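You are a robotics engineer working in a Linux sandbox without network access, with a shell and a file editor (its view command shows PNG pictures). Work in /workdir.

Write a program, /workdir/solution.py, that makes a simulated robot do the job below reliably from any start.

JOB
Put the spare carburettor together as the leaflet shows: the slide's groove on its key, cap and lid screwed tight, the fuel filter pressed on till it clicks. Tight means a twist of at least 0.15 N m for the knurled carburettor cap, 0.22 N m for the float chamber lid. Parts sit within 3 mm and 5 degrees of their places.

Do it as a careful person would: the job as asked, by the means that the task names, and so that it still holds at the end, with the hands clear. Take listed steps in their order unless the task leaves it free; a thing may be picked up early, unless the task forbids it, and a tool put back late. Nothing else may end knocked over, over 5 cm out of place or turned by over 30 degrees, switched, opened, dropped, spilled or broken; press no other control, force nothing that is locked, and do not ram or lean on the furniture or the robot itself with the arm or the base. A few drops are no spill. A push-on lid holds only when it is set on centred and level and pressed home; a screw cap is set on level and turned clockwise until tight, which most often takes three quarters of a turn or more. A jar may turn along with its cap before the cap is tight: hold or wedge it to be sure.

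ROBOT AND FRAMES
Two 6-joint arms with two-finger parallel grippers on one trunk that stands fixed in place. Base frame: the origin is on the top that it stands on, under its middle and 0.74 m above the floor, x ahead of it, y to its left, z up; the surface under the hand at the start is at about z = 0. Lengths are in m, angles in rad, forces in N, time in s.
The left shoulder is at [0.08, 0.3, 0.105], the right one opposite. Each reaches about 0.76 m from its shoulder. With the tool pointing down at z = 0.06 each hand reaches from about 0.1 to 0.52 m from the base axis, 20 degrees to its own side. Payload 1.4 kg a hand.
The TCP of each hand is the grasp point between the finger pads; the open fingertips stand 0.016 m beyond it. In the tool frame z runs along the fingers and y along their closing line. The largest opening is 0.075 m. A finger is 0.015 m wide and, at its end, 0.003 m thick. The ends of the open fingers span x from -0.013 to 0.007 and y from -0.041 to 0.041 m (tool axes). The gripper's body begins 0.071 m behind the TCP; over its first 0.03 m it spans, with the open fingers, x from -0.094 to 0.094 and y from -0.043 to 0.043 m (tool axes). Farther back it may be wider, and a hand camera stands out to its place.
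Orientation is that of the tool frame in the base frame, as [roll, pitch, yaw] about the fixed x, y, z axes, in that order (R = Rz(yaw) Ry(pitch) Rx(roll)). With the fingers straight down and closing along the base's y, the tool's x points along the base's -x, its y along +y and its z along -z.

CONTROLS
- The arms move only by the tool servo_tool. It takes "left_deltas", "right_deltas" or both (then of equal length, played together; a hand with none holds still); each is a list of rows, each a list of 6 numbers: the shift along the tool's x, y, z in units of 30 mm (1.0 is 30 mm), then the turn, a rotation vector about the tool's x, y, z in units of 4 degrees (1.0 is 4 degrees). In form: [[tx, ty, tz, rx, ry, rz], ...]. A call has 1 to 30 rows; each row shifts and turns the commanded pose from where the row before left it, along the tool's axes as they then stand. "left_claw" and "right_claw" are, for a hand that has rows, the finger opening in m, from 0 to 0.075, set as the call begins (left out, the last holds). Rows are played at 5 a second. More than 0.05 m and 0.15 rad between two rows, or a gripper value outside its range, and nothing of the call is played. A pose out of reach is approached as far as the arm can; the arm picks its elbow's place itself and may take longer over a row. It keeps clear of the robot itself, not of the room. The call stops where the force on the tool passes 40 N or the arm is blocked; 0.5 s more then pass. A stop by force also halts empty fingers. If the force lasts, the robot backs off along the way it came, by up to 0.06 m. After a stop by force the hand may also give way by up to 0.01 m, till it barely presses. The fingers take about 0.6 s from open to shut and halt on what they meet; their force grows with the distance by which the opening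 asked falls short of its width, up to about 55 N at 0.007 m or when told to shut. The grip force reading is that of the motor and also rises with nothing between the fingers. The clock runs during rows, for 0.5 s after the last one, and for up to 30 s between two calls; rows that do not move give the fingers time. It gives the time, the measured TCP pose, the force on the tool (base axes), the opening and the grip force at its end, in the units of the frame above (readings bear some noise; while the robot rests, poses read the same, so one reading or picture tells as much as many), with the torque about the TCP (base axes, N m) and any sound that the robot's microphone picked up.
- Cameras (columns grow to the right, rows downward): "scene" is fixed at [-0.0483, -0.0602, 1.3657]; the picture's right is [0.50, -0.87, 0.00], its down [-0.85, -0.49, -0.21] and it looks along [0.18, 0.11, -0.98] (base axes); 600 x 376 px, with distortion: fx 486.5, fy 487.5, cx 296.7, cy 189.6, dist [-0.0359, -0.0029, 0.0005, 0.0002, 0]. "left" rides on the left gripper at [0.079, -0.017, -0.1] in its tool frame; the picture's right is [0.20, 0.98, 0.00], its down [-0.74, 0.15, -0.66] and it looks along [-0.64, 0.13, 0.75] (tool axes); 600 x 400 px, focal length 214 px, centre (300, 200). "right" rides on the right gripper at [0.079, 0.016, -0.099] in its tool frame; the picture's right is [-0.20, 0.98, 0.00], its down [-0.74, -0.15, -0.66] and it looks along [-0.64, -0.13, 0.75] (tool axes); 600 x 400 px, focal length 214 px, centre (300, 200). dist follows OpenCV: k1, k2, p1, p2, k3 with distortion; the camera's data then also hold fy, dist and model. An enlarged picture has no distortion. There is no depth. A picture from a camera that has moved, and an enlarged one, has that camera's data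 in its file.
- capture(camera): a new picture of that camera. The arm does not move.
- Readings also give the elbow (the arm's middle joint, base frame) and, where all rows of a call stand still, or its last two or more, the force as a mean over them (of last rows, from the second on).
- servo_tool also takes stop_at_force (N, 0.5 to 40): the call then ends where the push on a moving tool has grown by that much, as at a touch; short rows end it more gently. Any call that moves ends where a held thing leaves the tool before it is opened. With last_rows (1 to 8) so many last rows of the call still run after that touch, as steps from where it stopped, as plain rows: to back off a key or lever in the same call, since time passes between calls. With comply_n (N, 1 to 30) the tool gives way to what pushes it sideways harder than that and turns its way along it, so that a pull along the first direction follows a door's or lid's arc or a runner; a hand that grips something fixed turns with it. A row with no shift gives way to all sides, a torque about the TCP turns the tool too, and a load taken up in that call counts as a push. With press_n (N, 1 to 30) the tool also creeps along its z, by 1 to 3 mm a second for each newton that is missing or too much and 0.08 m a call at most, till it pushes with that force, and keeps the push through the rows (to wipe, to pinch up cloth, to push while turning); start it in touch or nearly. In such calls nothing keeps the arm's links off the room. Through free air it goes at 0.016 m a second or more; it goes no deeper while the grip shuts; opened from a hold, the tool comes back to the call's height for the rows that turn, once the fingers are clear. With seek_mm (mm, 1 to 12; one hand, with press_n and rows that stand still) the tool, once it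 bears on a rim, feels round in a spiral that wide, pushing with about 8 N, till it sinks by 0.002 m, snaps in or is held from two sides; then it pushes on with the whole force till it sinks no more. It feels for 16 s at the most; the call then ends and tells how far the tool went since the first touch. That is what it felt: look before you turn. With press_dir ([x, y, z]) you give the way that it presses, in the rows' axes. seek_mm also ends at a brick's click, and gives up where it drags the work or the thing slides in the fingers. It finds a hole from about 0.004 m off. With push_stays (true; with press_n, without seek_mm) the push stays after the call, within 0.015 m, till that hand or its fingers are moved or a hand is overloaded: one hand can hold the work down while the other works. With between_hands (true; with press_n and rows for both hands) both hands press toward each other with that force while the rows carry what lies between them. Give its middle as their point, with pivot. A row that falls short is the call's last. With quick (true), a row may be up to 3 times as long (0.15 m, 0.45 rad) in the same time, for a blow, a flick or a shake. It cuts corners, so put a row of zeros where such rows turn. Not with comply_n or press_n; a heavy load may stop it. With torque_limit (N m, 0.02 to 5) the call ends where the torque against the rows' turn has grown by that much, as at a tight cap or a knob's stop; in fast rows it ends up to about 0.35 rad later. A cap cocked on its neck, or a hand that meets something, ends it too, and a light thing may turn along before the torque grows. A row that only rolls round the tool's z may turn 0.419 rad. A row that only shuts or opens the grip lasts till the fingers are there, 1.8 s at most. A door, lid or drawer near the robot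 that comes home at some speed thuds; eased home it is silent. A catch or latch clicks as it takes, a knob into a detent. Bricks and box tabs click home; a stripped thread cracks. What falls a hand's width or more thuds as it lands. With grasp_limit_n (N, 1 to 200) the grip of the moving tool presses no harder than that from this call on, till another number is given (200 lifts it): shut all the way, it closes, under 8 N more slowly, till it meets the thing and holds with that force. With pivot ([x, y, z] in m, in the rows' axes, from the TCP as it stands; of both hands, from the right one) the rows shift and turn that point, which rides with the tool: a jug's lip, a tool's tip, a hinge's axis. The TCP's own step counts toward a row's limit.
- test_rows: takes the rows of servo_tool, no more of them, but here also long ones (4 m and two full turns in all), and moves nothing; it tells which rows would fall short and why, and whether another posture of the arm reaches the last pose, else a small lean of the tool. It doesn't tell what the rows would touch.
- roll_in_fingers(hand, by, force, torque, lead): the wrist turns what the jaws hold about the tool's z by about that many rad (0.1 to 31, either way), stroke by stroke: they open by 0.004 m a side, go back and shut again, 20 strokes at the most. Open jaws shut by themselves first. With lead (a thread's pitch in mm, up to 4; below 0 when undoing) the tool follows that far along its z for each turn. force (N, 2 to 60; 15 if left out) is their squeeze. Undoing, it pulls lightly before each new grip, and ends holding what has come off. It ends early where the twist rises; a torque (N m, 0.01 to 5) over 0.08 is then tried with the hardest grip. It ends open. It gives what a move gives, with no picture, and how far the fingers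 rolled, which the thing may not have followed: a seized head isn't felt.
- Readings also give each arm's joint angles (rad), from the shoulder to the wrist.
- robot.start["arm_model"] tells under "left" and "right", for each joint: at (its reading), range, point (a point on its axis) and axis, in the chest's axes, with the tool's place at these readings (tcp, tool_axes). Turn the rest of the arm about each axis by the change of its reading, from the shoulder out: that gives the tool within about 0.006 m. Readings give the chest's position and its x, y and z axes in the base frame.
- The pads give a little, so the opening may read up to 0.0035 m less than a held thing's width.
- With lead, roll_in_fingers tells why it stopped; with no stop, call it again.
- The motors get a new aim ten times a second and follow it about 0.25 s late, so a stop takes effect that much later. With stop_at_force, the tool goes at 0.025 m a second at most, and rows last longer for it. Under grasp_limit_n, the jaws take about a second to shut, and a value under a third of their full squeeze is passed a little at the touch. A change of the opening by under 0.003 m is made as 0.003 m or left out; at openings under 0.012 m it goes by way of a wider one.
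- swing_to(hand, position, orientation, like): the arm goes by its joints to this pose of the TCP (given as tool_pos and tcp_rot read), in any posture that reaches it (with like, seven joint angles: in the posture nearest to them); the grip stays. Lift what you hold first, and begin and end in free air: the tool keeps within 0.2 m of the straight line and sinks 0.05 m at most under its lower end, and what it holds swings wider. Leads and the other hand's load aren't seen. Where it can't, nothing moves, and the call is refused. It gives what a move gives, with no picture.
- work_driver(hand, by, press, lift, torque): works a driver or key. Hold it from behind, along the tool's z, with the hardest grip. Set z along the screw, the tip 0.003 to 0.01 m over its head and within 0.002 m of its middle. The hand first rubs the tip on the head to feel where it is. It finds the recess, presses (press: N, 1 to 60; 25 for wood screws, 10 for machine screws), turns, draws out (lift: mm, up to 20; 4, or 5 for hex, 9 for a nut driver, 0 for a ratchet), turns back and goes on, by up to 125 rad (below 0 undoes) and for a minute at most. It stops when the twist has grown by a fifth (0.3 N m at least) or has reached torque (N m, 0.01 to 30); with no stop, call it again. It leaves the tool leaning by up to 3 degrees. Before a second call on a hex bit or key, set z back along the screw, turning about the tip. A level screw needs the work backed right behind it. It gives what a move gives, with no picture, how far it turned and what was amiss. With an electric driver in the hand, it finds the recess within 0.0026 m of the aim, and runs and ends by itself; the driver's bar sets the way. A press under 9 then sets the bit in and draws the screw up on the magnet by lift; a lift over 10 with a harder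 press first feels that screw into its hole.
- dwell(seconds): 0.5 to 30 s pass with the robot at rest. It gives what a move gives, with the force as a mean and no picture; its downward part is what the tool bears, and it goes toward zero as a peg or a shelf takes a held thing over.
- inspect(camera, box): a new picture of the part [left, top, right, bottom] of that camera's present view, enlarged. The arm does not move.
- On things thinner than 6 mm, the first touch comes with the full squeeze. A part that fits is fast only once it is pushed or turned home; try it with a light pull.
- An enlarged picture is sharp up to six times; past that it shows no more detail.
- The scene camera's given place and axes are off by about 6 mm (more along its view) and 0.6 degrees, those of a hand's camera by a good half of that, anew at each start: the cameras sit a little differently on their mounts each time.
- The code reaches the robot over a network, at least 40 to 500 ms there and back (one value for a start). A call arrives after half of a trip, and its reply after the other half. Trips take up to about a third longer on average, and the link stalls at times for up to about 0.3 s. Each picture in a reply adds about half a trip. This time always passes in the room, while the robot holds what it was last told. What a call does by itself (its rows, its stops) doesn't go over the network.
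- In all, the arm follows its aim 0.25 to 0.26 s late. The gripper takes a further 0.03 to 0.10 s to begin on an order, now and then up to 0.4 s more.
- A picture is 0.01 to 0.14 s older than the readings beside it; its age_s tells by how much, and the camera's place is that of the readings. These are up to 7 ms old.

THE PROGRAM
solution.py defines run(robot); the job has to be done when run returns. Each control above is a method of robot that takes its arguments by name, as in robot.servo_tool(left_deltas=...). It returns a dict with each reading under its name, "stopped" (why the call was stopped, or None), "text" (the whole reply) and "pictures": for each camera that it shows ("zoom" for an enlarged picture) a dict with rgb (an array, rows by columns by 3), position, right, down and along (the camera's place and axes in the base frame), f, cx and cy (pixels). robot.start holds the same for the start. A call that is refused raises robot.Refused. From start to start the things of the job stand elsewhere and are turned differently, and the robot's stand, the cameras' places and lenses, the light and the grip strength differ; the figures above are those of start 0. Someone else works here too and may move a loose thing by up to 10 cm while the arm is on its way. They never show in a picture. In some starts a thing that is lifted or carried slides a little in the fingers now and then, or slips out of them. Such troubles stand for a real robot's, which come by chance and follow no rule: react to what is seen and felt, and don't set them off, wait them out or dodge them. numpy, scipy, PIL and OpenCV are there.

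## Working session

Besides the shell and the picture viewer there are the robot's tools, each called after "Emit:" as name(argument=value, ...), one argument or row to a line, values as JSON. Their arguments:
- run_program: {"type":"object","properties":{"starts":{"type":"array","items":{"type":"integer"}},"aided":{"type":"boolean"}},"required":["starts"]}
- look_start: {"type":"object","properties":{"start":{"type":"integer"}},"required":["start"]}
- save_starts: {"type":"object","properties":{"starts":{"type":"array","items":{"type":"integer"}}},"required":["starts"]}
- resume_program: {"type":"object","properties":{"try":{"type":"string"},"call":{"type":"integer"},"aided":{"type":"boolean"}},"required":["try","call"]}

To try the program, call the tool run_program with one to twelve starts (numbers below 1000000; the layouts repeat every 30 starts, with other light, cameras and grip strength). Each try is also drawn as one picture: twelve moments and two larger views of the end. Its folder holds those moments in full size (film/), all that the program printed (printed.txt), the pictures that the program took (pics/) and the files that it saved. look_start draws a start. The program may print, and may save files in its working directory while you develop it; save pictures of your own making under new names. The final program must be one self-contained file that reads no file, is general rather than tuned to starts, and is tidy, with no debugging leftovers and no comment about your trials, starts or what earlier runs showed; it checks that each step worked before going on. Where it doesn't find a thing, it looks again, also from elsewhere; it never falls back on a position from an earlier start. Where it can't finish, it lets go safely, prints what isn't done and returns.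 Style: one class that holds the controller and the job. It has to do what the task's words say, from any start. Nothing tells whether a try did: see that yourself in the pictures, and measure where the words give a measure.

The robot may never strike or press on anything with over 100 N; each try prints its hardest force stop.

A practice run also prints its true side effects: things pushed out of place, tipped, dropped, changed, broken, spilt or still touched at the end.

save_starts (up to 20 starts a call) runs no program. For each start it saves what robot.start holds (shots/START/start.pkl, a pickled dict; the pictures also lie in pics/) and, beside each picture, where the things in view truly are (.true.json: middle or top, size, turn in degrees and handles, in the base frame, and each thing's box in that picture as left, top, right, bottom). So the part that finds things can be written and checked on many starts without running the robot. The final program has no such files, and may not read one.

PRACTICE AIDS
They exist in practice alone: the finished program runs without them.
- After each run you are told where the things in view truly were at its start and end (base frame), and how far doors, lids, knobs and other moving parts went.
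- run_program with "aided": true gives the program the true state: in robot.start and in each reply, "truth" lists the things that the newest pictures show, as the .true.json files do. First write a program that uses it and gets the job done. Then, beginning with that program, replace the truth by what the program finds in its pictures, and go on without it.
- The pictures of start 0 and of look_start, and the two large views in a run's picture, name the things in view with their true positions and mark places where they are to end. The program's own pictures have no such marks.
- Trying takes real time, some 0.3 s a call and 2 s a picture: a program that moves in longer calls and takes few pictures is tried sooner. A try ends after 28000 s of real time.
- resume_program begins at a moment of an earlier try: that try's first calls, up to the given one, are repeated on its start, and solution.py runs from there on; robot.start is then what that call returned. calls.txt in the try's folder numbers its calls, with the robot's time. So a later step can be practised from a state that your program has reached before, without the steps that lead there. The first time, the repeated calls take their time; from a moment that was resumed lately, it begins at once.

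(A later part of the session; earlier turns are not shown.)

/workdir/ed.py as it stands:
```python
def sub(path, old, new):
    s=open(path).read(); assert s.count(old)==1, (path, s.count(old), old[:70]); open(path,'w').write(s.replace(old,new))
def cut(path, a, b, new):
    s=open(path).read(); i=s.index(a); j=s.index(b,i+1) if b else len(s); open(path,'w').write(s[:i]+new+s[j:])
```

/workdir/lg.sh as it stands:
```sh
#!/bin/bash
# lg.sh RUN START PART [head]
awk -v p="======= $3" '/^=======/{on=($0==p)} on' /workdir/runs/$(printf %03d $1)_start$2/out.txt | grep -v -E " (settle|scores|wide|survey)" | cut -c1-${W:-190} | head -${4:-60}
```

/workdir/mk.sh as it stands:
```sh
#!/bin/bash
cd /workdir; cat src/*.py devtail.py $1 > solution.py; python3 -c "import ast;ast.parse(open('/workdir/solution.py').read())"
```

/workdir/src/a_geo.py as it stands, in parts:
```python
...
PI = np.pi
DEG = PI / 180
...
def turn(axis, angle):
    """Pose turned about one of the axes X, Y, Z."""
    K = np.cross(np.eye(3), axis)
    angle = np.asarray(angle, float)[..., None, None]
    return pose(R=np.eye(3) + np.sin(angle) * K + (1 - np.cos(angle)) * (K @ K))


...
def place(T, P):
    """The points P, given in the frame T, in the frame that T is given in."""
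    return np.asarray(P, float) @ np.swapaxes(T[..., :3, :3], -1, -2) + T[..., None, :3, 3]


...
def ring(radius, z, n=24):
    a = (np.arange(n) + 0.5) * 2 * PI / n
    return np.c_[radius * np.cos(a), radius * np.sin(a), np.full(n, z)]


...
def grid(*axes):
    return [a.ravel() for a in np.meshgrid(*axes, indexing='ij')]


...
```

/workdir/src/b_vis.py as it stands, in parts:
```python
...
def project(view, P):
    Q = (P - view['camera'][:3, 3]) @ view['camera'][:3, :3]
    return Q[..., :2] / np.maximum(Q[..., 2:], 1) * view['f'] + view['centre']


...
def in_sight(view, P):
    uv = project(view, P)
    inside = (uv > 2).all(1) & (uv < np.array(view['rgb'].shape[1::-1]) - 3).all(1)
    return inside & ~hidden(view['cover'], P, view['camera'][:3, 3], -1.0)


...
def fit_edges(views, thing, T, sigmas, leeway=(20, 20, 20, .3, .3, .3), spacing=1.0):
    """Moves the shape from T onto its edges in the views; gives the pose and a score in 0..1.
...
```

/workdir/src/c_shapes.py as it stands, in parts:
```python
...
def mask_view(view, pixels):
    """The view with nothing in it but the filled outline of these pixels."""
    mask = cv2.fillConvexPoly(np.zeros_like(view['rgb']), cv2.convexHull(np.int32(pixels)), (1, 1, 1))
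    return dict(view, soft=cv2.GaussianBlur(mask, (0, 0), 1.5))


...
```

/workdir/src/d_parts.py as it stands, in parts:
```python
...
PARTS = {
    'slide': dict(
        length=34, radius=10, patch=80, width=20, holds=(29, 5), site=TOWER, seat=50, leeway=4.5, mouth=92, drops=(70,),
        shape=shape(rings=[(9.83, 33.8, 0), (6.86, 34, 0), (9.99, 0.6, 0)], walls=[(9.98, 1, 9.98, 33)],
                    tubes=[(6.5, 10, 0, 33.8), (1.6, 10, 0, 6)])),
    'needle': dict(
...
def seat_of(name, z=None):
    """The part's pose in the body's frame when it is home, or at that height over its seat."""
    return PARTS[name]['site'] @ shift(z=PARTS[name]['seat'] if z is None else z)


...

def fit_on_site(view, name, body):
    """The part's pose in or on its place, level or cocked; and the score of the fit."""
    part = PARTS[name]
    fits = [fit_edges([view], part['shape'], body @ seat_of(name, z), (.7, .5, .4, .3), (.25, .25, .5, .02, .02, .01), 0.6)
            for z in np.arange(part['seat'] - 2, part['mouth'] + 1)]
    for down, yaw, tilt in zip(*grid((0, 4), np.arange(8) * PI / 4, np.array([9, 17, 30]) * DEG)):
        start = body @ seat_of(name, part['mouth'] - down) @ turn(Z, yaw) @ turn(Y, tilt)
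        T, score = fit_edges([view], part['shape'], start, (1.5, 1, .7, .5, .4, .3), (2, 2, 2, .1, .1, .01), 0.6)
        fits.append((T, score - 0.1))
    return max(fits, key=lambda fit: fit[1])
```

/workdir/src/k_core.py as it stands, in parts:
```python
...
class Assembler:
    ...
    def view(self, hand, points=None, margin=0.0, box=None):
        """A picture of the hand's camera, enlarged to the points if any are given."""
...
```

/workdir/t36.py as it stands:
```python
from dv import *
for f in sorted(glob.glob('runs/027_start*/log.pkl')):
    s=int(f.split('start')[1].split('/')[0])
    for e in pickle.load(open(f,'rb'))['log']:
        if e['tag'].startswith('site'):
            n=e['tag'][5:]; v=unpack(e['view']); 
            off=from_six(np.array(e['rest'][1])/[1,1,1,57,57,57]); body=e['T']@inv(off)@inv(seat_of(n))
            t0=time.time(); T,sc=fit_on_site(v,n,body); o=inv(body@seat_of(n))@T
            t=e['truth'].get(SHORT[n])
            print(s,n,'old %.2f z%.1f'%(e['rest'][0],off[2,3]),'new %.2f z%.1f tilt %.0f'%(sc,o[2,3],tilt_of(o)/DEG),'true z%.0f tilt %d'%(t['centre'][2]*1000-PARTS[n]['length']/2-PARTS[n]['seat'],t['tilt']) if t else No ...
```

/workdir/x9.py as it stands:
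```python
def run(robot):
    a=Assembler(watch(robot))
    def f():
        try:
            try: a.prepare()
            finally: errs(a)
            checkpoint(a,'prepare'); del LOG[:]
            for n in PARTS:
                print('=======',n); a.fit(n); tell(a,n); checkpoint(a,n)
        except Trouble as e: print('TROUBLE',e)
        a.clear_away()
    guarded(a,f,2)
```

View /workdir/v/a.png

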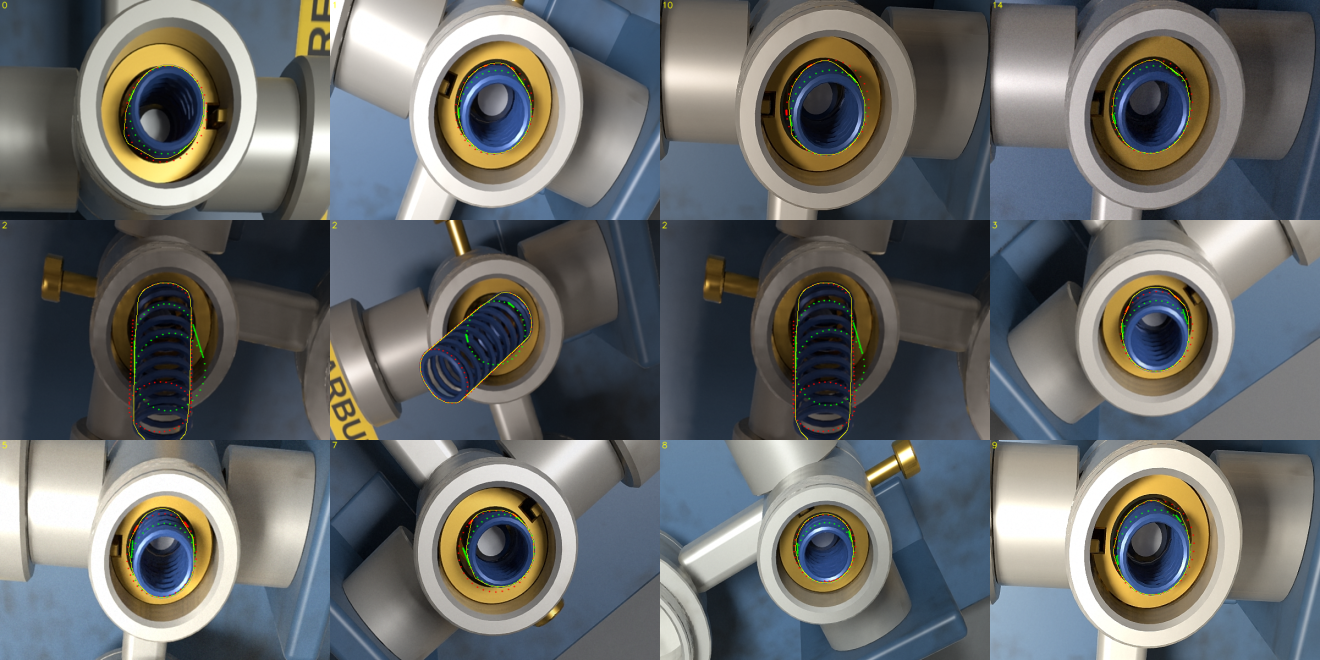

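```bash
cd /workdir && cat > /tmp/e3.py <<'EOF'
from ed import *
D='src/d_parts.py'; M='src/m_handle.py'
cut(D,"def fit_on_site",None,'''def spring_overlap(view, T):
    """How well the spring at that pose fills the outline that the view holds, from 0 to 1."""
    P = place(T, np.vstack([ring(5.74, z) for z in np.linspace(0.8, 25.6, 12)]))
    P = P[in_sight(view, P)]
    both = np.array([view['soft'], mask_view(view, project(view, P) if len(P) else [(0, 0)])['soft']])
    return (both.min(0).sum() / (both.max(0).sum() + 1000)) ** 2


def fit_on_site(view, name, body):
    """The part's pose in or on its place, level or cocked; and the score of the fit."""
    part = PARTS[name]

    def fit(start, sigmas, leeway, doubt):
        T, score = fit_edges([view], part['shape'], start, sigmas, leeway, 0.6)
        return T, (spring_overlap(view, T) if name == 'spring' else score) - doubt

    fits = [fit(body @ seat_of(name, z), (.7, .5, .4, .3), (.25, .25, .5, .02, .02, .01), 0)
            for z in np.arange(part['seat'] - 2, part['mouth'] + 1)]
    for down, yaw, tilt in zip(*grid((0, 4, 8), np.arange(8) * PI / 4, np.array([9, 17, 30, 45]) * DEG)):
        start = body @ seat_of(name, part['mouth'] - down) @ turn(Z, yaw) @ turn(Y, tilt)
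        fits.append(fit(start, (1.5, 1, .7, .5, .4, .3), (2, 2, 2, .1, .1, .01), 0.1))
    return max(fits, key=lambda item: item[1])
''')
EOF
python3 /tmp/e3.py && sed -i "s/v=unpack(e\['view'\]); $/v=unpack(e['view'])/" t36.py && sed -i "s/^            t0=time.time(); T,sc=fit_on_site/            v=spring_view(v,place(body@seat_of(n),[18*Z])[0]) if n=='spring' else v\n            t0=time.time(); T,sc=fit_on_site/" t36.py && python3 t36.py | awk '{z=$7; t=$9; tz=$11; tt=$13; sub("z","",z); sub("z","",tz); if ($2=="spring" || (z-tz)^2>4 || t>3 || tt>3) print}'; ./mk.sh x9.py
```

```text
0 slide old 0.99 z-0.9 new 0.99 z-0.9 tilt 1 true z0 tilt 0 2.9s
0 needle old 0.78 z0.0 new 0.78 z0.0 tilt 0 true z0 tilt 0 3.1s
0 spring old 0.67 z1.9 new 0.91 z1.1 tilt 1 true z0 tilt 0 2.8s
0 cap old 0.61 z-1.8 new 0.61 z-1.8 tilt 0 true z0 tilt 0 4.2s
0 float old 0.81 z-0.8 new 0.81 z-0.8 tilt 0 true z-2 tilt 0 6.4s
0 washer old 0.51 z4.8 new 0.76 z5.5 tilt 12 true z5 tilt 12 3.3s
1 slide old 0.98 z0.1 new 0.98 z0.1 tilt 1 true z0 tilt 0 2.8s
1 needle old 0.88 z0.0 new 0.88 z0.0 tilt 1 true z0 tilt 0 3.3s
1 spring old 0.71 z4.8 new 0.90 z3.1 tilt 2 true z0 tilt 0 3.0s
1 cap old 0.25 z7.1 new 0.57 z3.7 tilt 13 true z5 tilt 13 4.3s
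1 cap old 0.19 z-2.3 new 0.57 z4.5 tilt 14 true z5 tilt 13 4.3s
1 cap old 0.38 z9.4 new 0.56 z4.6 tilt 13 true z5 tilt 13 4.3s
10 slide old 0.89 z0.9 new 0.89 z0.9 tilt 0 true z0 tilt 0 2.9s
10 needle old 0.92 z-0.1 new 0.92 z-0.1 tilt 0 true z0 tilt 0 3.3s
10 spring old 0.66 z3.0 new 0.90 z3.0 tilt 2 true z0 tilt 0 2.9s
10 cap old 0.64 z-1.2 new 0.64 z-1.2 tilt 1 true z0 tilt 0 4.5s
10 float old 0.87 z-1.4 new 0.87 z-1.4 tilt 0 true z-2 tilt 0 6.3s
10 washer old 0.75 z1.4 new 0.75 z-0.2 tilt 1 true z0 tilt 0 3.6s
10 lid old 0.63 z1.4 new 0.63 z1.4 tilt 0 true z-0 tilt 0 5.4s
10 filter old 0.67 z0.8 new 0.67 z0.8 tilt 0 true z0 tilt 1 6.1s
14 slide old 0.86 z0.9 new 0.86 z0.9 tilt 0 true z0 tilt 0 3.1s
14 needle old 0.87 z0.0 new 0.87 z0.0 tilt 0 true z0 tilt 0 3.3s
14 spring old 0.70 z6.7 new 0.90 z3.2 tilt 2 true z0 tilt 0 3.0s
14 cap old 0.68 z-1.2 new 0.68 z-1.2 tilt 0 true z0 tilt 0 4.6s
14 float old 0.81 z-1.1 new 0.81 z-1.1 tilt 0 true z-2 tilt 0 6.3s
14 washer old 0.93 z0.2 new 0.93 z0.2 tilt 0 true z0 tilt 0 3.3s
14 lid old 0.62 z0.8 new 0.74 z-2.8 tilt 0 true z-0 tilt 0 4.9s
14 filter old 0.77 z1.5 new 0.77 z1.5 tilt 1 true z0 tilt 1 5.6s
2 slide old 0.94 z-0.1 new 0.94 z-0.1 tilt 0 true z0 tilt 0 3.0s
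2 needle old 0.78 z-0.9 new 0.78 z-0.9 tilt 1 true z0 tilt 0 3.2s
2 spring old 0.31 z17.0 new 0.63 z16.6 tilt 28 true z14 tilt 44 2.8s
2 spring old 0.15 z-2.0 new 0.82 z16.0 tilt 43 true z14 tilt 44 2.8s
2 spring old 0.28 z17.0 new 0.63 z16.2 tilt 29 true z14 tilt 44 2.9s
3 slide old 0.83 z0.1 new 0.83 z0.1 tilt 0 true z0 tilt 0 3.2s
3 needle old 0.74 z-0.9 new 0.74 z-0.9 tilt 1 true z0 tilt 0 3.3s
3 spring old 0.48 z5.7 new 0.87 z3.9 tilt 3 true z0 tilt 0 3.0s
3 cap old 0.44 z-0.6 new 0.53 z-1.6 tilt 0 true z0 tilt 0 4.7s
3 float old 0.81 z-1.6 new 0.81 z-1.6 tilt 0 true z-2 tilt 0 6.5s
3 washer old 0.92 z0.4 new 0.92 z0.4 tilt 1 true z0 tilt 0 3.3s
3 lid old 0.63 z1.3 new 0.63 z1.3 tilt 0 true z-0 tilt 0 5.0s
3 filter old 0.63 z0.8 new 0.63 z0.8 tilt 1 true z0 tilt 0 5.8s
5 slide old 0.80 z0.1 new 0.80 z0.1 tilt 0 true z0 tilt 0 3.0s
5 needle old 0.88 z-0.0 new 0.88 z-0.0 tilt 0 true z0 tilt 0 3.2s
5 spring old 0.48 z1.1 new 0.86 z5.6 tilt 4 true z0 tilt 0 3.1s
5 cap old 0.56 z-1.4 new 0.56 z-1.4 tilt 1 true z0 tilt 0 4.7s
5 float old 0.86 z-1.2 new 0.86 z-1.2 tilt 0 true z-2 tilt 0 6.5s
5 washer old 0.91 z0.2 new 0.91 z0.2 tilt 0 true z0 tilt 0 3.4s
5 lid old 0.60 z0.9 new 0.60 z0.9 tilt 1 true z1 tilt 0 5.3s
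5 filter old 0.75 z1.3 new 0.75 z1.3 tilt 0 true z0 tilt 0 5.8s
7 slide old 0.99 z0.1 new 0.99 z0.1 tilt 0 true z0 tilt 0 3.0s
7 needle old 0.84 z-0.1 new 0.84 z-0.1 tilt 0 true z0 tilt 0 3.4s
7 spring old 0.58 z1.0 new 0.86 z1.0 tilt 0 true z0 tilt 0 3.0s
7 cap old 0.57 z-0.2 new 0.57 z-0.2 tilt 1 true z0 tilt 0 4.5s
7 float old 0.85 z-1.3 new 0.85 z-1.3 tilt 0 true z-2 tilt 0 6.6s
7 washer old 0.75 z3.6 new 0.85 z3.3 tilt 11 true z4 tilt 10 3.5s
7 lid old 0.63 z0.4 new 0.63 z0.4 tilt 1 true z-0 tilt 0 5.2s
7 filter old 0.71 z1.6 new 0.71 z1.6 tilt 0 true z0 tilt 0 5.9s
8 slide old 0.98 z0.1 new 0.98 z0.1 tilt 0 true z0 tilt 0 3.1s
8 needle old 0.91 z-1.0 new 0.91 z-1.0 tilt 0 true z0 tilt 0 3.3s
8 spring old 0.48 z4.7 new 0.90 z2.8 tilt 3 true z0 tilt 0 2.8s
8 cap old 0.57 z-0.8 new 0.61 z-1.4 tilt 0 true z0 tilt 0 4.5s
8 float old 0.82 z-0.7 new 0.82 z-0.7 tilt 0 true z-2 tilt 0 6.5s
8 washer old 0.64 z4.1 new 0.84 z4.1 tilt 10 true z4 tilt 10 3.3s
8 lid old 0.61 z1.0 new 0.62 z-2.7 tilt 1 true z-0 tilt 0 5.0s
8 filter old 0.74 z1.6 new 0.74 z1.6 tilt 1 true z0 tilt 2 5.6s
9 slide old 0.97 z0.8 new 0.97 z0.8 tilt 0 true z0 tilt 0 2.7s
9 needle old 0.94 z0.0 new 0.94 z0.0 tilt 1 true z0 tilt 0 3.1s
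9 spring old 0.71 z9.6 new 0.88 z3.3 tilt 1 true z0 tilt 0 2.9s
```

Emit:
run_program(
  starts=[0,1,2,4,6,9,11,12,13,15,16,19],
  aided=true,
)

```text
start 0: the program ran to its end; ended at 453 s after 206 calls; force stops 0; side effects: none; picture: runs/029_start0/film.png
truly, at the start (base frame, m): spare carburettor middle [0.285, 0.077, 0.046], turned -90.0 degrees; throttle slide middle [0.207, 0.473, 0.017], turned -106.0 degrees; jet needle middle [0.385, 0.297, 0.033], turned -90.0 degrees; slide spring middle [0.391, 0.221, 0.005], turned -11.0 degrees; brass float middle [0.197, -0.235, 0.018], turned -164.0 degrees; red fibre washer middle [0.3, -0.233, 0.018], turned -90.0 degrees; float chamber lid middle [0.405, -0.192, 0.022], turned -144.0 degrees; fuel filter middle [0.461, -0.055, 0.01], turned -133.0 degrees; slide parts board middle [0.345, 0.342, 0.023], turned -90.0 degrees; float parts board middle [0.345, -0.188, 0.01], turned -90.0 degrees; carburettor leaflet middle [0.614, 0.039, 0.133], turned -95.0 degrees
truly, at the end (base frame, m): spare carburettor middle [0.285, 0.077, 0.046], turned -90.0 degrees; throttle slide middle [0.285, 0.107, 0.067], turned -90.0 degrees; jet needle middle [0.285, 0.106, 0.054], turned -109.0 degrees; slide spring middle [0.391, 0.221, 0.005], turned -11.0 degrees; brass float middle [0.197, -0.235, 0.018], turned -164.0 degrees; red fibre washer middle [0.3, -0.233, 0.018], turned -90.0 degrees; knurled carburettor cap middle [0.252, 0.4, 0.022], turned -18.0 degrees; float chamber lid middle [0.405, -0.192, 0.022], turned -144.0 degrees; fuel filter middle [0.461, -0.055, 0.01], turned -133.0 degrees; slide parts board middle [0.345, 0.342, 0.023], turned -90.0 degrees; float parts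 board middle [0.345, -0.188, 0.01], turned -90.0 degrees
['slide', 'needle']
  430 #205 spot 0.52 spring [396.41 207.98   4.89] 103.84
TROUBLE no hand can bring the spring from where it lies

start 1: the program ran to its end; ended at 1230 s after 625 calls; force stops 0; side effects: none; picture: runs/029_start1/film.png
truly, at the start (base frame, m): spare carburettor middle [0.235, 0.027, 0.046], turned -90.0 degrees; throttle slide middle [0.242, 0.366, 0.026], turned -124.0 degrees; slide spring middle [0.39, 0.193, 0.013], turned 37.0 degrees; brass float middle [0.14, -0.191, 0.018], turned 129.0 degrees; red fibre washer middle [0.25, -0.283, 0.018], turned -90.0 degrees; knurled carburettor cap middle [0.335, 0.174, 0.013], turned 56.0 degrees; float chamber lid middle [0.178, -0.264, 0.018], turned -86.0 degrees; fuel filter middle [0.285, -0.097, 0.01], turned 102.0 degrees; float parts board middle [0.295, -0.238, 0.01], turned -90.0 degrees; slide parts board middle [0.244, 0.347, 0.023], turned -78.0 degrees; carburettor leaflet middle [0.517, -0.027, 0.133], turned -91.0 degrees
truly, at the end (base frame, m): spare carburettor middle [0.235, 0.027, 0.046], turned -90.0 degrees; throttle slide middle [0.235, 0.057, 0.067], turned -87.0 degrees; jet needle middle [0.235, 0.057, 0.054], turned -21.0 degrees; red fibre washer middle [0.235, -0.004, 0.063], turned -141.0 degrees; knurled carburettor cap middle [0.235, 0.057, 0.096], turned 81.0 degrees; float chamber lid middle [0.235, -0.005, 0.076], turned 9.0 degrees; fuel filter middle [0.235, -0.005, 0.104], turned -60.0 degrees; slide parts board middle [0.244, 0.347, 0.023], turned -78.0 degrees; float parts board middle [0.295, -0.238, 0.01], turned -90.0 degrees; carburettor leaflet middle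 [0.517, -0.027, 0.133], turned -91.0 degrees
['slide', 'needle', 'spring', 'cap', 'float', 'washer', 'lid', 'filter']
   TRUE filter [  0. -32. 104.] yaw -60.0 tilt 1 [0.079, 0.129] {}
CHECKPOINT filter 624

start 2: the program ran to its end; ended at 1753 s after 748 calls; force stops 0; side effects: none; picture: runs/029_start2/film.png
truly, at the start (base frame, m): spare carburettor middle [0.235, 0.027, 0.046], turned -90.0 degrees; throttle slide middle [0.437, 0.43, 0.017], turned -107.0 degrees; jet needle middle [0.335, 0.247, 0.033], turned -90.0 degrees; slide spring middle [0.321, 0.133, 0.013], turned 14.0 degrees; brass float middle [0.367, -0.114, 0.018], turned 117.0 degrees; red fibre washer middle [0.23, -0.292, 0.018], turned -92.0 degrees; knurled carburettor cap middle [0.447, 0.357, 0.013], turned 97.0 degrees; float chamber lid middle [0.225, -0.141, 0.021], turned 90.0 degrees; fuel filter middle [0.143, -0.247, 0.01], turned 68.0 degrees; slide parts board middle [0.295, 0.292, 0.023], turned -90.0 degrees; float parts board middle [0.277, -0.249, 0.01], turned -92.0 degrees; carburettor leaflet middle [0.537, 0.031, 0.133], turned -98.0 degrees
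truly, at the end (base frame, m): spare carburettor middle [0.235, 0.027, 0.046], turned -90.0 degrees; throttle slide middle [0.235, 0.057, 0.067], turned -89.0 degrees; jet needle middle [0.235, 0.057, 0.054], turned -47.0 degrees; knurled carburettor cap middle [0.235, 0.057, 0.096], turned 79.0 degrees; float chamber lid middle [0.235, -0.005, 0.076], turned -21.0 degrees; fuel filter middle [0.143, -0.247, 0.01], turned 68.0 degrees; slide parts board middle [0.295, 0.292, 0.023], turned -90.0 degrees; float parts board middle [0.277, -0.249, 0.01], turned -92.0 degrees; carburettor leaflet middle [0.537, 0.031, 0.133], turned -98.0 degrees
['slide', 'needle', 'spring', 'cap', 'float', 'washer', 'lid']
   ! servo_tool None ['left hand out of reach, approached as far as the arm can: row 2 (row 2: the arm would meet the other arm; short by 0.004 m and 
TROUBLE the filter does not go in

start 4: the program ran to its end; ended at 1372 s after 814 calls; force stops 0; side effects: none; picture: runs/029_start4/film.png
truly, at the start (base frame, m): spare carburettor middle [0.285, 0.077, 0.046], turned -90.0 degrees; throttle slide middle [0.411, 0.209, 0.017], turned 27.0 degrees; jet needle middle [0.385, 0.297, 0.033], turned -90.0 degrees; slide spring middle [0.223, 0.287, 0.013], turned -99.0 degrees; brass float middle [0.266, -0.058, 0.018], turned -120.0 degrees; red fibre washer middle [0.273, -0.251, 0.018], turned -84.0 degrees; knurled carburettor cap middle [0.468, 0.38, 0.013], turned 13.0 degrees; float chamber lid middle [0.486, -0.221, 0.013], turned 141.0 degrees; fuel filter middle [0.305, -0.326, 0.01], turned 47.0 degrees; slide parts board middle [0.345, 0.342, 0.023], turned -90.0 degrees; float parts board middle [0.313, -0.202, 0.01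], turned -84.0 degrees; carburettor leaflet middle [0.609, 0.089, 0.133], turned -95.0 degrees
truly, at the end (base frame, m): spare carburettor middle [0.285, 0.077, 0.046], turned -90.0 degrees; throttle slide middle [0.284, 0.107, 0.067], turned -92.0 degrees; jet needle middle [0.284, 0.106, 0.054], turned -93.0 degrees; knurled carburettor cap middle [0.285, 0.107, 0.096], turned -102.0 degrees; float chamber lid middle [0.285, 0.045, 0.076], turned 170.0 degrees; fuel filter middle [0.285, 0.044, 0.104], turned -61.0 degrees; slide parts board middle [0.345, 0.342, 0.023], turned -90.0 degrees; float parts board middle [0.313, -0.202, 0.01], turned -84.0 degrees; carburettor leaflet middle [0.609, 0.089, 0.133], turned -95.0 degrees
['slide', 'needle', 'spring', 'cap', 'float', 'washer', 'lid', 'filter']
   TRUE filter [  0. -33. 104.] yaw -61.0 tilt 1 [0.079, 0.129] {}
CHECKPOINT filter 812

start 6: the program ran to its end; ended at 1799 s after 964 calls; force stops 0; side effects: none; picture: runs/029_start6/film.png
truly, at the start (base frame, m): spare carburettor middle [0.285, 0.027, 0.046], turned -90.0 degrees; throttle slide middle [0.325, 0.398, 0.026], turned 42.0 degrees; jet needle middle [0.364, 0.303, 0.033], turned -87.0 degrees; slide spring middle [0.349, 0.341, 0.022], turned 41.0 degrees; brass float middle [0.266, -0.381, 0.018], turned 174.0 degrees; red fibre washer middle [0.3, -0.283, 0.018], turned -90.0 degrees; knurled carburettor cap middle [0.405, 0.32, 0.022], turned -109.0 degrees; float chamber lid middle [0.391, -0.229, 0.022], turned -105.0 degrees; fuel filter middle [0.22, -0.278, 0.01], turned 101.0 degrees; float parts board middle [0.345, -0.238, 0.01], turned -90.0 degrees; slide parts board middle [0.322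, 0.346, 0.023], turned -87.0 degrees; carburettor leaflet middle [0.586, -0.101, 0.133], turned -94.0 degrees
truly, at the end (base frame, m): spare carburettor middle [0.285, 0.027, 0.046], turned -90.0 degrees; throttle slide middle [0.285, 0.057, 0.067], turned -90.0 degrees; jet needle middle [0.285, 0.057, 0.054], turned -72.0 degrees; slide spring middle [0.285, 0.057, 0.079], turned -95.0 degrees; knurled carburettor cap middle [0.285, 0.057, 0.096], turned -150.0 degrees; float chamber lid middle [0.285, -0.005, 0.076], turned -133.0 degrees; fuel filter middle [0.286, -0.005, 0.104], turned 178.0 degrees; slide parts board middle [0.322, 0.346, 0.023], turned -87.0 degrees; float parts board middle [0.345, -0.238, 0.01], turned -90.0 degrees; carburettor leaflet middle [0.586, -0.101, 0.133], turned -94.0 degrees
['slide', 'needle', 'spring', 'cap', 'float', 'washer', 'lid', 'filter']
   TRUE filter [  1. -32. 104.] yaw 178.0 tilt 3 [0.079, 0.129] {}
CHECKPOINT filter 962

start 9: the program ran to its end; ended at 1373 s after 673 calls; force stops 0; side effects: cb gasket broken; picture: runs/029_start9/film.png
truly, at the start (base frame, m): spare carburettor middle [0.235, 0.077, 0.046], turned -90.0 degrees; throttle slide middle [0.334, 0.323, 0.026], turned -25.0 degrees; slide spring middle [0.305, 0.405, 0.022], turned 28.0 degrees; brass float middle [0.286, -0.071, 0.018], turned 58.0 degrees; red fibre washer middle [0.254, -0.266, 0.018], turned -83.0 degrees; knurled carburettor cap middle [0.306, 0.506, 0.019], turned -28.0 degrees; float chamber lid middle [0.343, -0.227, 0.022], turned 48.0 degrees; fuel filter middle [0.248, -0.342, 0.011], turned -90.0 degrees; float parts board middle [0.293, -0.216, 0.01], turned -83.0 degrees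; slide parts board middle [0.273, 0.398, 0.023], turned -122.0 degrees; carburettor leaflet middle [0.535, 0.018, 0.133], turned -94.0 degrees
truly, at the end (base frame, m): spare carburettor middle [0.235, 0.077, 0.046], turned -90.0 degrees; throttle slide middle [0.235, 0.107, 0.067], turned -92.0 degrees; jet needle middle [0.235, 0.107, 0.054], turned -117.0 degrees; slide spring middle [0.234, 0.107, 0.079], turned 43.0 degrees; knurled carburettor cap middle [0.235, 0.107, 0.096], turned -96.0 degrees; float chamber lid middle [0.235, 0.045, 0.076], turned 84.0 degrees; fuel filter middle [0.235, 0.045, 0.104], turned -61.0 degrees; slide parts board middle [0.273, 0.398, 0.023], turned -122.0 degrees; float parts board middle [0.293, -0.216, 0.01], turned -83.0 degrees
['slide', 'needle', 'spring', 'cap', 'float', 'washer', 'lid', 'filter']
   TRUE filter [  0. -32. 104.] yaw -61.0 tilt 0 [0.079, 0.129] {}
CHECKPOINT filter 671

start 11: the program ran to its end; ended at 1432 s after 732 calls; force stops 0; side effects: none; picture: runs/029_start11/film.png
truly, at the start (base frame, m): spare carburettor middle [0.285, -0.073, 0.046], turned -90.0 degrees; throttle slide middle [0.283, 0.299, 0.026], turned -175.0 degrees; jet needle middle [0.372, 0.167, 0.033], turned -94.0 degrees; slide spring middle [0.355, 0.204, 0.022], turned 65.0 degrees; brass float middle [0.238, -0.199, 0.018], turned 16.0 degrees; red fibre washer middle [0.3, -0.383, 0.018], turned -90.0 degrees; knurled carburettor cap middle [0.493, 0.259, 0.013], turned -99.0 degrees; float chamber lid middle [0.461, -0.193, 0.013], turned 77.0 degrees; fuel filter middle [0.364, -0.463, 0.01], turned -29.0 degrees; float parts board middle [0.345, -0.338, 0.01], turned -90.0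 degrees; slide parts board middle [0.335, 0.215, 0.023], turned -94.0 degrees; carburettor leaflet middle [0.625, -0.079, 0.133], turned -90.0 degrees
truly, at the end (base frame, m): spare carburettor middle [0.285, -0.073, 0.046], turned -90.0 degrees; knurled carburettor cap middle [0.285, -0.043, 0.096], turned 5.0 degrees; float chamber lid middle [0.285, -0.105, 0.076], turned -113.0 degrees; fuel filter middle [0.285, -0.105, 0.104], turned -80.0 degrees; float parts board middle [0.345, -0.338, 0.01], turned -90.0 degrees; slide parts board middle [0.335, 0.215, 0.023], turned -94.0 degrees; carburettor leaflet middle [0.625, -0.079, 0.133], turned -90.0 degrees
['slide', 'needle', 'spring', 'cap', 'float', 'washer', 'lid', 'filter']
   TRUE filter [  0. -32. 104.] yaw -80.0 tilt 0 [0.079, 0.129] {}
CHECKPOINT filter 731

start 12: the program ran to its end; ended at 1222 s after 632 calls; force stops 0; side effects: none; picture: runs/029_start12/film.png
truly, at the start (base frame, m): spare carburettor middle [0.185, 0.027, 0.046], turned -90.0 degrees; throttle slide middle [0.194, 0.337, 0.026], turned -42.0 degrees; slide spring middle [0.376, 0.296, 0.013], turned -67.0 degrees; brass float middle [0.337, -0.165, 0.027], turned 125.0 degrees; red fibre washer middle [0.2, -0.283, 0.018], turned -90.0 degrees; knurled carburettor cap middle [0.288, 0.228, 0.022], turned -94.0 degrees; float chamber lid middle [0.153, -0.393, 0.013], turned -30.0 degrees; fuel filter middle [0.209, -0.175, 0.019], turned -62.0 degrees; float parts board middle [0.245, -0.238, 0.01], turned -90.0 degrees; slide parts board middle [0.22, 0.312, 0.023], turned -90.0 degrees; carburettor leaflet middle [0.488, -0.037, 0.133], turned -90.0 degrees
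truly, at the end (base frame, m): spare carburettor middle [0.185, 0.027, 0.046], turned -90.0 degrees; slide spring middle [0.185, 0.057, 0.079], turned 81.0 degrees; knurled carburettor cap middle [0.185, 0.057, 0.096], turned -92.0 degrees; float chamber lid middle [0.185, -0.005, 0.076], turned -104.0 degrees; fuel filter middle [0.185, -0.005, 0.104], turned -61.0 degrees; slide parts board middle [0.221, 0.312, 0.023], turned -90.0 degrees; float parts board middle [0.245, -0.238, 0.01], turned -90.0 degrees; carburettor leaflet middle [0.488, -0.037, 0.133], turned -90.0 degrees
['slide', 'needle', 'spring', 'cap', 'float', 'washer', 'lid', 'filter']
   TRUE filter [  0. -32. 104.] yaw -61.0 tilt 1 [0.079, 0.129] {}
CHECKPOINT filter 630

start 13: the program ran to its end; ended at 1067 s after 582 calls; force stops 0; side effects: cb gasket broken; picture: runs/029_start13/film.png
truly, at the start (base frame, m): spare carburettor middle [0.285, 0.027, 0.046], turned -90.0 degrees; throttle slide middle [0.195, 0.408, 0.017], turned 23.0 degrees; jet needle middle [0.385, 0.247, 0.033], turned -90.0 degrees; slide spring middle [0.199, 0.264, 0.013], turned 8.0 degrees; brass float middle [0.229, -0.137, 0.023], turned 49.0 degrees; red fibre washer middle [0.265, -0.29, 0.018], turned -76.0 degrees; knurled carburettor cap middle [0.485, 0.302, 0.013], turned 16.0 degrees; float chamber lid middle [0.305, -0.124, 0.02], turned -65.0 degrees; fuel filter middle [0.202, -0.229, 0.019], turned 12.0 degrees; slide parts board middle [0.345, 0.292, 0.023], turned -90.0 degrees; float parts board middle [0.298, -0.236, 0.01], turned -76.0 degrees; carburettor leaflet middle [0.588, 0.028, 0.133], turned -91.0 degrees
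truly, at the end (base frame, m): spare carburettor middle [0.285, 0.027, 0.046], turned -90.0 degrees; throttle slide middle [0.285, 0.057, 0.067], turned -89.0 degrees; jet needle middle [0.285, 0.057, 0.054], turned -44.0 degrees; knurled carburettor cap middle [0.285, 0.057, 0.096], turned -49.0 degrees; float chamber lid middle [0.285, -0.005, 0.076], turned -158.0 degrees; fuel filter middle [0.285, -0.005, 0.104], turned -82.0 degrees; slide parts board middle [0.346, 0.292, 0.023], turned -90.0 degrees; float parts board middle [0.299, -0.236, 0.01], turned -76.0 degrees; carburettor leaflet middle [0.588, 0.028, 0.133], turned -91.0 degrees
['slide', 'needle', 'spring', 'cap', 'float', 'washer', 'lid', 'filter']
   TRUE filter [  0. -32. 104.] yaw -82.0 tilt 1 [0.079, 0.129] {}
CHECKPOINT filter 580

start 15: the program ran to its end; ended at 1424 s after 719 calls; force stops 0; side effects: none; picture: runs/029_start15/film.png
truly, at the start (base frame, m): spare carburettor middle [0.285, -0.073, 0.046], turned -90.0 degrees; throttle slide middle [0.307, 0.342, 0.017], turned -116.0 degrees; jet needle middle [0.385, 0.147, 0.033], turned -90.0 degrees; slide spring middle [0.443, 0.071, 0.013], turned -28.0 degrees; brass float middle [0.403, -0.243, 0.027], turned 145.0 degrees; red fibre washer middle [0.3, -0.383, 0.018], turned -90.0 degrees; knurled carburettor cap middle [0.462, 0.271, 0.013], turned -61.0 degrees; float chamber lid middle [0.484, -0.326, 0.013], turned 119.0 degrees; fuel filter middle [0.217, -0.35, 0.01], turned -167.0 degrees; float parts board middle [0.345, -0.338, 0.01], turned -90.0 degrees; slide parts board middle [0.345, 0.192, 0.023], turned -90.0 degrees; carburettor leaflet middle [0.602, 0.005, 0.133],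 turned -92.0 degrees
truly, at the end (base frame, m): spare carburettor middle [0.285, -0.073, 0.046], turned -90.0 degrees; knurled carburettor cap middle [0.285, -0.043, 0.096], turned -154.0 degrees; float chamber lid middle [0.285, -0.105, 0.076], turned 137.0 degrees; fuel filter middle [0.285, -0.105, 0.104], turned -180.0 degrees; float parts board middle [0.345, -0.338, 0.01], turned -90.0 degrees; slide parts board middle [0.345, 0.192, 0.023], turned -90.0 degrees
['slide', 'needle', 'spring', 'cap', 'float', 'washer', 'lid', 'filter']
   TRUE filter [  0. -32. 104.] yaw -180.0 tilt 1 [0.079, 0.129] {}
CHECKPOINT filter 717

start 16: the program ran to its end; ended at 1484 s after 1101 calls; force stops 0; side effects: none; picture: runs/029_start16/film.png
truly, at the start (base frame, m): spare carburettor middle [0.285, -0.023, 0.046], turned -90.0 degrees; throttle slide middle [0.215, 0.191, 0.017], turned 71.0 degrees; jet needle middle [0.385, 0.197, 0.033], turned -90.0 degrees; slide spring middle [0.279, 0.379, 0.013], turned -172.0 degrees; brass float middle [0.274, -0.207, 0.027], turned 170.0 degrees; red fibre washer middle [0.296, -0.326, 0.018], turned -85.0 degrees; knurled carburettor cap middle [0.389, 0.341, 0.022], turned 98.0 degrees; float chamber lid middle [0.195, -0.358, 0.013], turned 134.0 degrees; fuel filter middle [0.488, -0.163, 0.01], turned 80.0 degrees; slide parts board middle [0.345, 0.242, 0.023], turned -90.0 degrees; float parts board middle [0.337, -0.278, 0.01], turned -85.0 degrees; carburettor leaflet middle [0.63, -0.04, 0.133], turned -91.0 degrees
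truly, at the end (base frame, m): spare carburettor middle [0.285, -0.023, 0.046], turned -90.0 degrees; throttle slide middle [0.285, 0.007, 0.067], turned -87.0 degrees; jet needle middle [0.285, 0.007, 0.054], turned -32.0 degrees; slide spring middle [0.285, 0.008, 0.079], turned -174.0 degrees; brass float middle [0.274, -0.207, 0.027], turned 170.0 degrees; red fibre washer middle [0.296, -0.326, 0.018], turned -85.0 degrees; knurled carburettor cap middle [0.285, 0.007, 0.097], turned -78.0 degrees; float chamber lid middle [0.195, -0.358, 0.013], turned 134.0 degrees; fuel filter middle [0.488, -0.163, 0.01], turned 80.0 degrees; float parts board middle [0.337, -0.278, 0.01], turned -85.0 degrees; slide parts board middle [0.345, 0.242, 0.023], turned -90.0 degrees; carburettor leaflet middle [0.63, -0.04, 0.133], turned -91.0 degrees
['slide', 'needle', 'spring']
                           ^^^^^^^^^^^^^^^^^^^^^^^^^^^^^^^^^
RuntimeError: call budget

start 19: the program ran to its end; ended at 1426 s after 661 calls; force stops 0; side effects: none; picture: runs/029_start19/film.png
truly, at the start (base frame, m): spare carburettor middle [0.285, 0.127, 0.046], turned -90.0 degrees; jet needle middle [0.346, 0.391, 0.033], turned -81.0 degrees; slide spring middle [0.274, 0.378, 0.022], turned 98.0 degrees; brass float middle [0.266, -0.022, 0.018], turned 94.0 degrees; red fibre washer middle [0.298, -0.215, 0.018], turned -91.0 degrees; knurled carburettor cap middle [0.398, 0.491, 0.018], turned -112.0 degrees; float chamber lid middle [0.387, -0.081, 0.022], turned 139.0 degrees; fuel filter middle [0.314, -0.109, 0.019], turned 83.0 degrees; float parts board middle [0.344, -0.17, 0.01], turned -91.0 degrees; slide parts board middle [0.299, 0.428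, 0.023], turned -81.0 degrees; carburettor leaflet middle [0.595, 0.21, 0.133], turned -81.0 degrees
truly, at the end (base frame, m): spare carburettor middle [0.285, 0.127, 0.046], turned -90.0 degrees; throttle slide middle [0.285, 0.157, 0.067], turned -90.0 degrees; jet needle middle [0.285, 0.158, 0.054], turned -32.0 degrees; slide spring middle [0.285, 0.157, 0.079], turned 117.0 degrees; knurled carburettor cap middle [0.285, 0.157, 0.096], turned -172.0 degrees; float chamber lid middle [0.285, 0.095, 0.076], turned 76.0 degrees; fuel filter middle [0.285, 0.095, 0.104], turned 169.0 degrees; slide parts board middle [0.299, 0.428, 0.023], turned -80.0 degrees; float parts board middle [0.344, -0.17, 0.01], turned -91.0 degrees; carburettor leaflet middle [0.595, 0.21, 0.133], turned -81.0 degrees
['slide', 'needle', 'spring', 'cap', 'float', 'washer', 'lid', 'filter']
   TRUE filter [  0. -32. 104.] yaw 169.0 tilt 1 [0.079, 0.129] {}
CHECKPOINT filter 659
```

```bash
cd /workdir; for s in 1 2 4 6 9 11 12 13 15 19; do echo $s $(grep -A400 "======= washer" runs/029_start$s/out.txt | grep -E " grip |held washer|inserted|site washer" | head -9 | awk '{if($3=="grip")printf "grip %s %s | ",$4,$5; else if ($3=="held") printf "%s ",$NF; else if ($3=="inserted") printf "ins %s %s | ",$4,$7; else printf "site "}'); done; ./lg.sh 29 9 washer 30;  ./lg.sh 29 13 washer 30; for s in 0 1 2 4 6 9 11 12 13 15 16 19; do echo $s $(grep CHECKPOINT runs/029_start$s/out.txt | awk '{printf "%s %d  ", $2, $3-p; p=$3}'); done
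```

```text
1 grip 50.70 5.00 | 4.20 5.10 4.40 4.20 ins 0.39 False | site grip 49.60 54.00 | ins 1.13 False |
2 grip 50.80 3.90 | 3.30 3.70 3.60 3.80 ins 0.33 False | site grip 49.80 50.30 | ins 1.28 False |
4 grip 50.40 3.80 | 3.30 3.90 3.70 3.60 ins -0.07 False | site grip 49.70 55.00 | ins 1.38 False |
6 grip 50.70 3.70 | 4.30 3.90 3.90 4.20 ins 1.66 True | site grip 49.50 58.20 | ins 1.14 False |
9 grip 49.00 3.80 | 3.90 4.40 4.50 4.60 ins 2.08 False | site grip 49.60 51.30 | 51.70
11 grip 48.80 4.40 | 5.30 4.80 4.90 5.00 ins 0.10 False | site grip 49.60 56.00 | ins 1.18 False |
12 grip 50.70 3.70 | 4.10 4.10 3.80 4.20 ins -0.19 False | site grip 50.00 52.00 | ins 1.37 False |
13 grip 49.80 49.80 | 49.80 49.80 49.70 49.60 ins -2.31 False | site grip 49.60 53.20 | ins 1.49 False |
15 grip 50.60 4.30 | 4.20 3.80 4.00 3.90 ins 1.09 False | site grip 49.00 56.00 | ins 2.00 False |
19 grip 49.10 5.00 | 5.00 4.50 4.10 4.40 ins -0.10 False | site grip 49.90 50.60 | ins 1.97 False |
======= washer
  862 #416 spot 0.80 washer [ 241.17 -255.23   18.  ] 11.12
  862 #416 plan washer right [ 20. -10.] 2 -0.08 0.13 None
  872 #419 lying washer 0.70 [  1.06  -0.26  -1.42   3.11 -10.18   1.59]
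  877 #423 lying washer 0.64 [ 0.93 -0.42  0.04  0.46 -0.05 -0.02]
  905 #440 grip 49.00 3.80
  907 #442 held washer 0.56 [ 0.23  0.07 -0.06] [-0.42 -0.12  0.26] 49.00 3.90
  907 #442 seat ease 0.53 66
  916 #445 body 0.62 [ 0.42 -0.07 -0.06  0.   -0.04  0.02]
  916 #446 held washer 0.60 [-0.25 -0.19  0.03] [-0.1   0.03  0.18] 49.00 4.40
  922 #450 body 0.57 [ 0.27 -0.17  0.29  0.02 -0.06 -0.01]
  922 #451 held washer 0.56 [-0.05  0.11  0.01] [ 0.08  0.01 -0.18] 49.00 4.50
  934 #459 sunk [-0.46  0.82  0.44  0.1   1.33  2.09]
  934 #460 held washer 0.75 [-0.24 -1.99 -0.  ] [-0.19 -0.04  0.03] 49.00 4.60
  934 #460 inserted 2.08 66 False False
  943 #464 body 0.46 [-0.16  0.11 -0.4  -0.05  0.05  0.05]
  943 #465 site washer 0.77 [ -0.3   -1.58   5.62  12.65   2.6  -43.78]
  943 #465 plan washer right [120.   0.] 1 -0.64 -0.30 None
  956 #468 lying washer 0.83 [-1.14 -0.38 -0.6  -0.98 -0.68 -0.04]
  962 #472 lying washer 0.80 [ 0.33  0.5  -0.2   0.33 -0.17 -0.54]
  986 #485 grip 49.60 51.30
  989 #487 held washer 0.61 [0.63 1.93 0.47] [-0.76 -0.04  1.41] 49.60 51.70
  989 #487 seat ease 0.23 66
  996 #489 body 0.52 [ 0.12 -0.17 -0.64  0.03  0.05  0.11]
  996 #490 held washer 0.61 [-0.26 -0.25  0.01] [-0.17 -0.08  0.21] 49.60 51.10
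 1002 #494 body 0.52 [ 0.14 -0.08 -0.4   0.06  0.09  0.06]
 1002 #495 held washer 0.61 [ 0.05  0.17 -0.01] [ 0.1   0.03 -0.15] 49.60 51.60
 1014 #503 sunk [-0.68 -0.76 -0.88 -1.33 -1.26 -2.21]
 1014 #504 held washer 0.79 [-0.99 -2.31 -0.13] [ 0.13 -0.11  0.3 ] 49.60 51.10
 1014 #504 inserted -2.51 66 False True
======= washer
  744 #409 spot 0.75 washer [ 279.65 -303.58   18.  ] 5.68
  744 #409 plan washer right [20.  0.] 1 0.25 0.25 None
  753 #412 lying washer 0.73 [ 1.22 -0.73 -0.72  1.66 -5.24  0.29]
  758 #416 lying washer 0.70 [ 0.41 -0.03  0.19 -0.04  0.21 -0.25]
   ! servo_tool stopped in row 4 (right hand): the held thing left the tool; the commanded pose is now the measured one []
  773 #427 grip 49.80 49.80
  775 #429 held washer 0.63 [-0.13 -0.28  0.01] [ 0.38 -0.13  0.55] 49.80 49.80
  775 #429 seat ease 0.74 66
  783 #431 body 0.52 [-0.78 -0.86 -0.68  0.04 -0.03  0.04]
  783 #432 held washer 0.62 [-0.26  0.22  0.07] [ 0.19 -0.02 -0.26] 49.80 49.80
  785 #434 body 0.51 [-0.81 -0.68 -0.54 -0.   -0.06  0.09]
  785 #435 held washer 0.64 [-0.06  0.    0.01] [ 0.03  0.02 -0.01] 49.80 49.70
  794 #443 sunk [-0.54  0.02 -0.43 -0.18  0.09 -0.55]
  794 #444 held washer 0.76 [ 0.85 -1.12 -0.02] [-0.92 -0.37  1.77] 49.80 49.60
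  794 #444 inserted -2.31 66 False False
  800 #448 body 0.49 [ 0.08 -0.98 -0.16 -0.04 -0.1  -0.19]
  800 #449 site washer 0.89 [ 0.12 -0.65  0.2  -0.55  0.29  0.  ]
   TRUE washer [  0. -33.  63.] yaw -140.0 tilt 0 [0.062, 0.064] {}
CHECKPOINT washer 449
0 prepare 99 slide 50 needle 53
1 prepare 90 slide 63 needle 51 spring 43 cap 113 float 58 washer 43 lid 116 filter 47
2 prepare 88 slide 49 needle 52 spring 41 cap 114 float 50 washer 42 lid 86
4 prepare 87 slide 49 needle 52 spring 272 cap 110 float 55 washer 45 lid 98 filter 44
6 prepare 95 slide 49 needle 51 spring 302 cap 167 float 53 washer 47 lid 156 filter 42
9 prepare 101 slide 49 needle 53 spring 49 cap 96 float 65 washer 97 lid 116 filter 45
11 prepare 91 slide 97 needle 84 spring 65 cap 100 float 58 washer 50 lid 143 filter 43
12 prepare 93 slide 47 needle 52 spring 43 cap 132 float 53 washer 53 lid 88 filter 69
13 prepare 106 slide 49 needle 53 spring 46 cap 100 float 52 washer 43 lid 84 filter 47
15 prepare 90 slide 50 needle 85 spring 70 cap 144 float 52 washer 42 lid 139 filter 45
16 prepare 88 slide 50 needle 53 spring 787
19 prepare 109 slide 108 needle 51 spring 42 cap 104 float 58 washer 53 lid 92 filter 42
```

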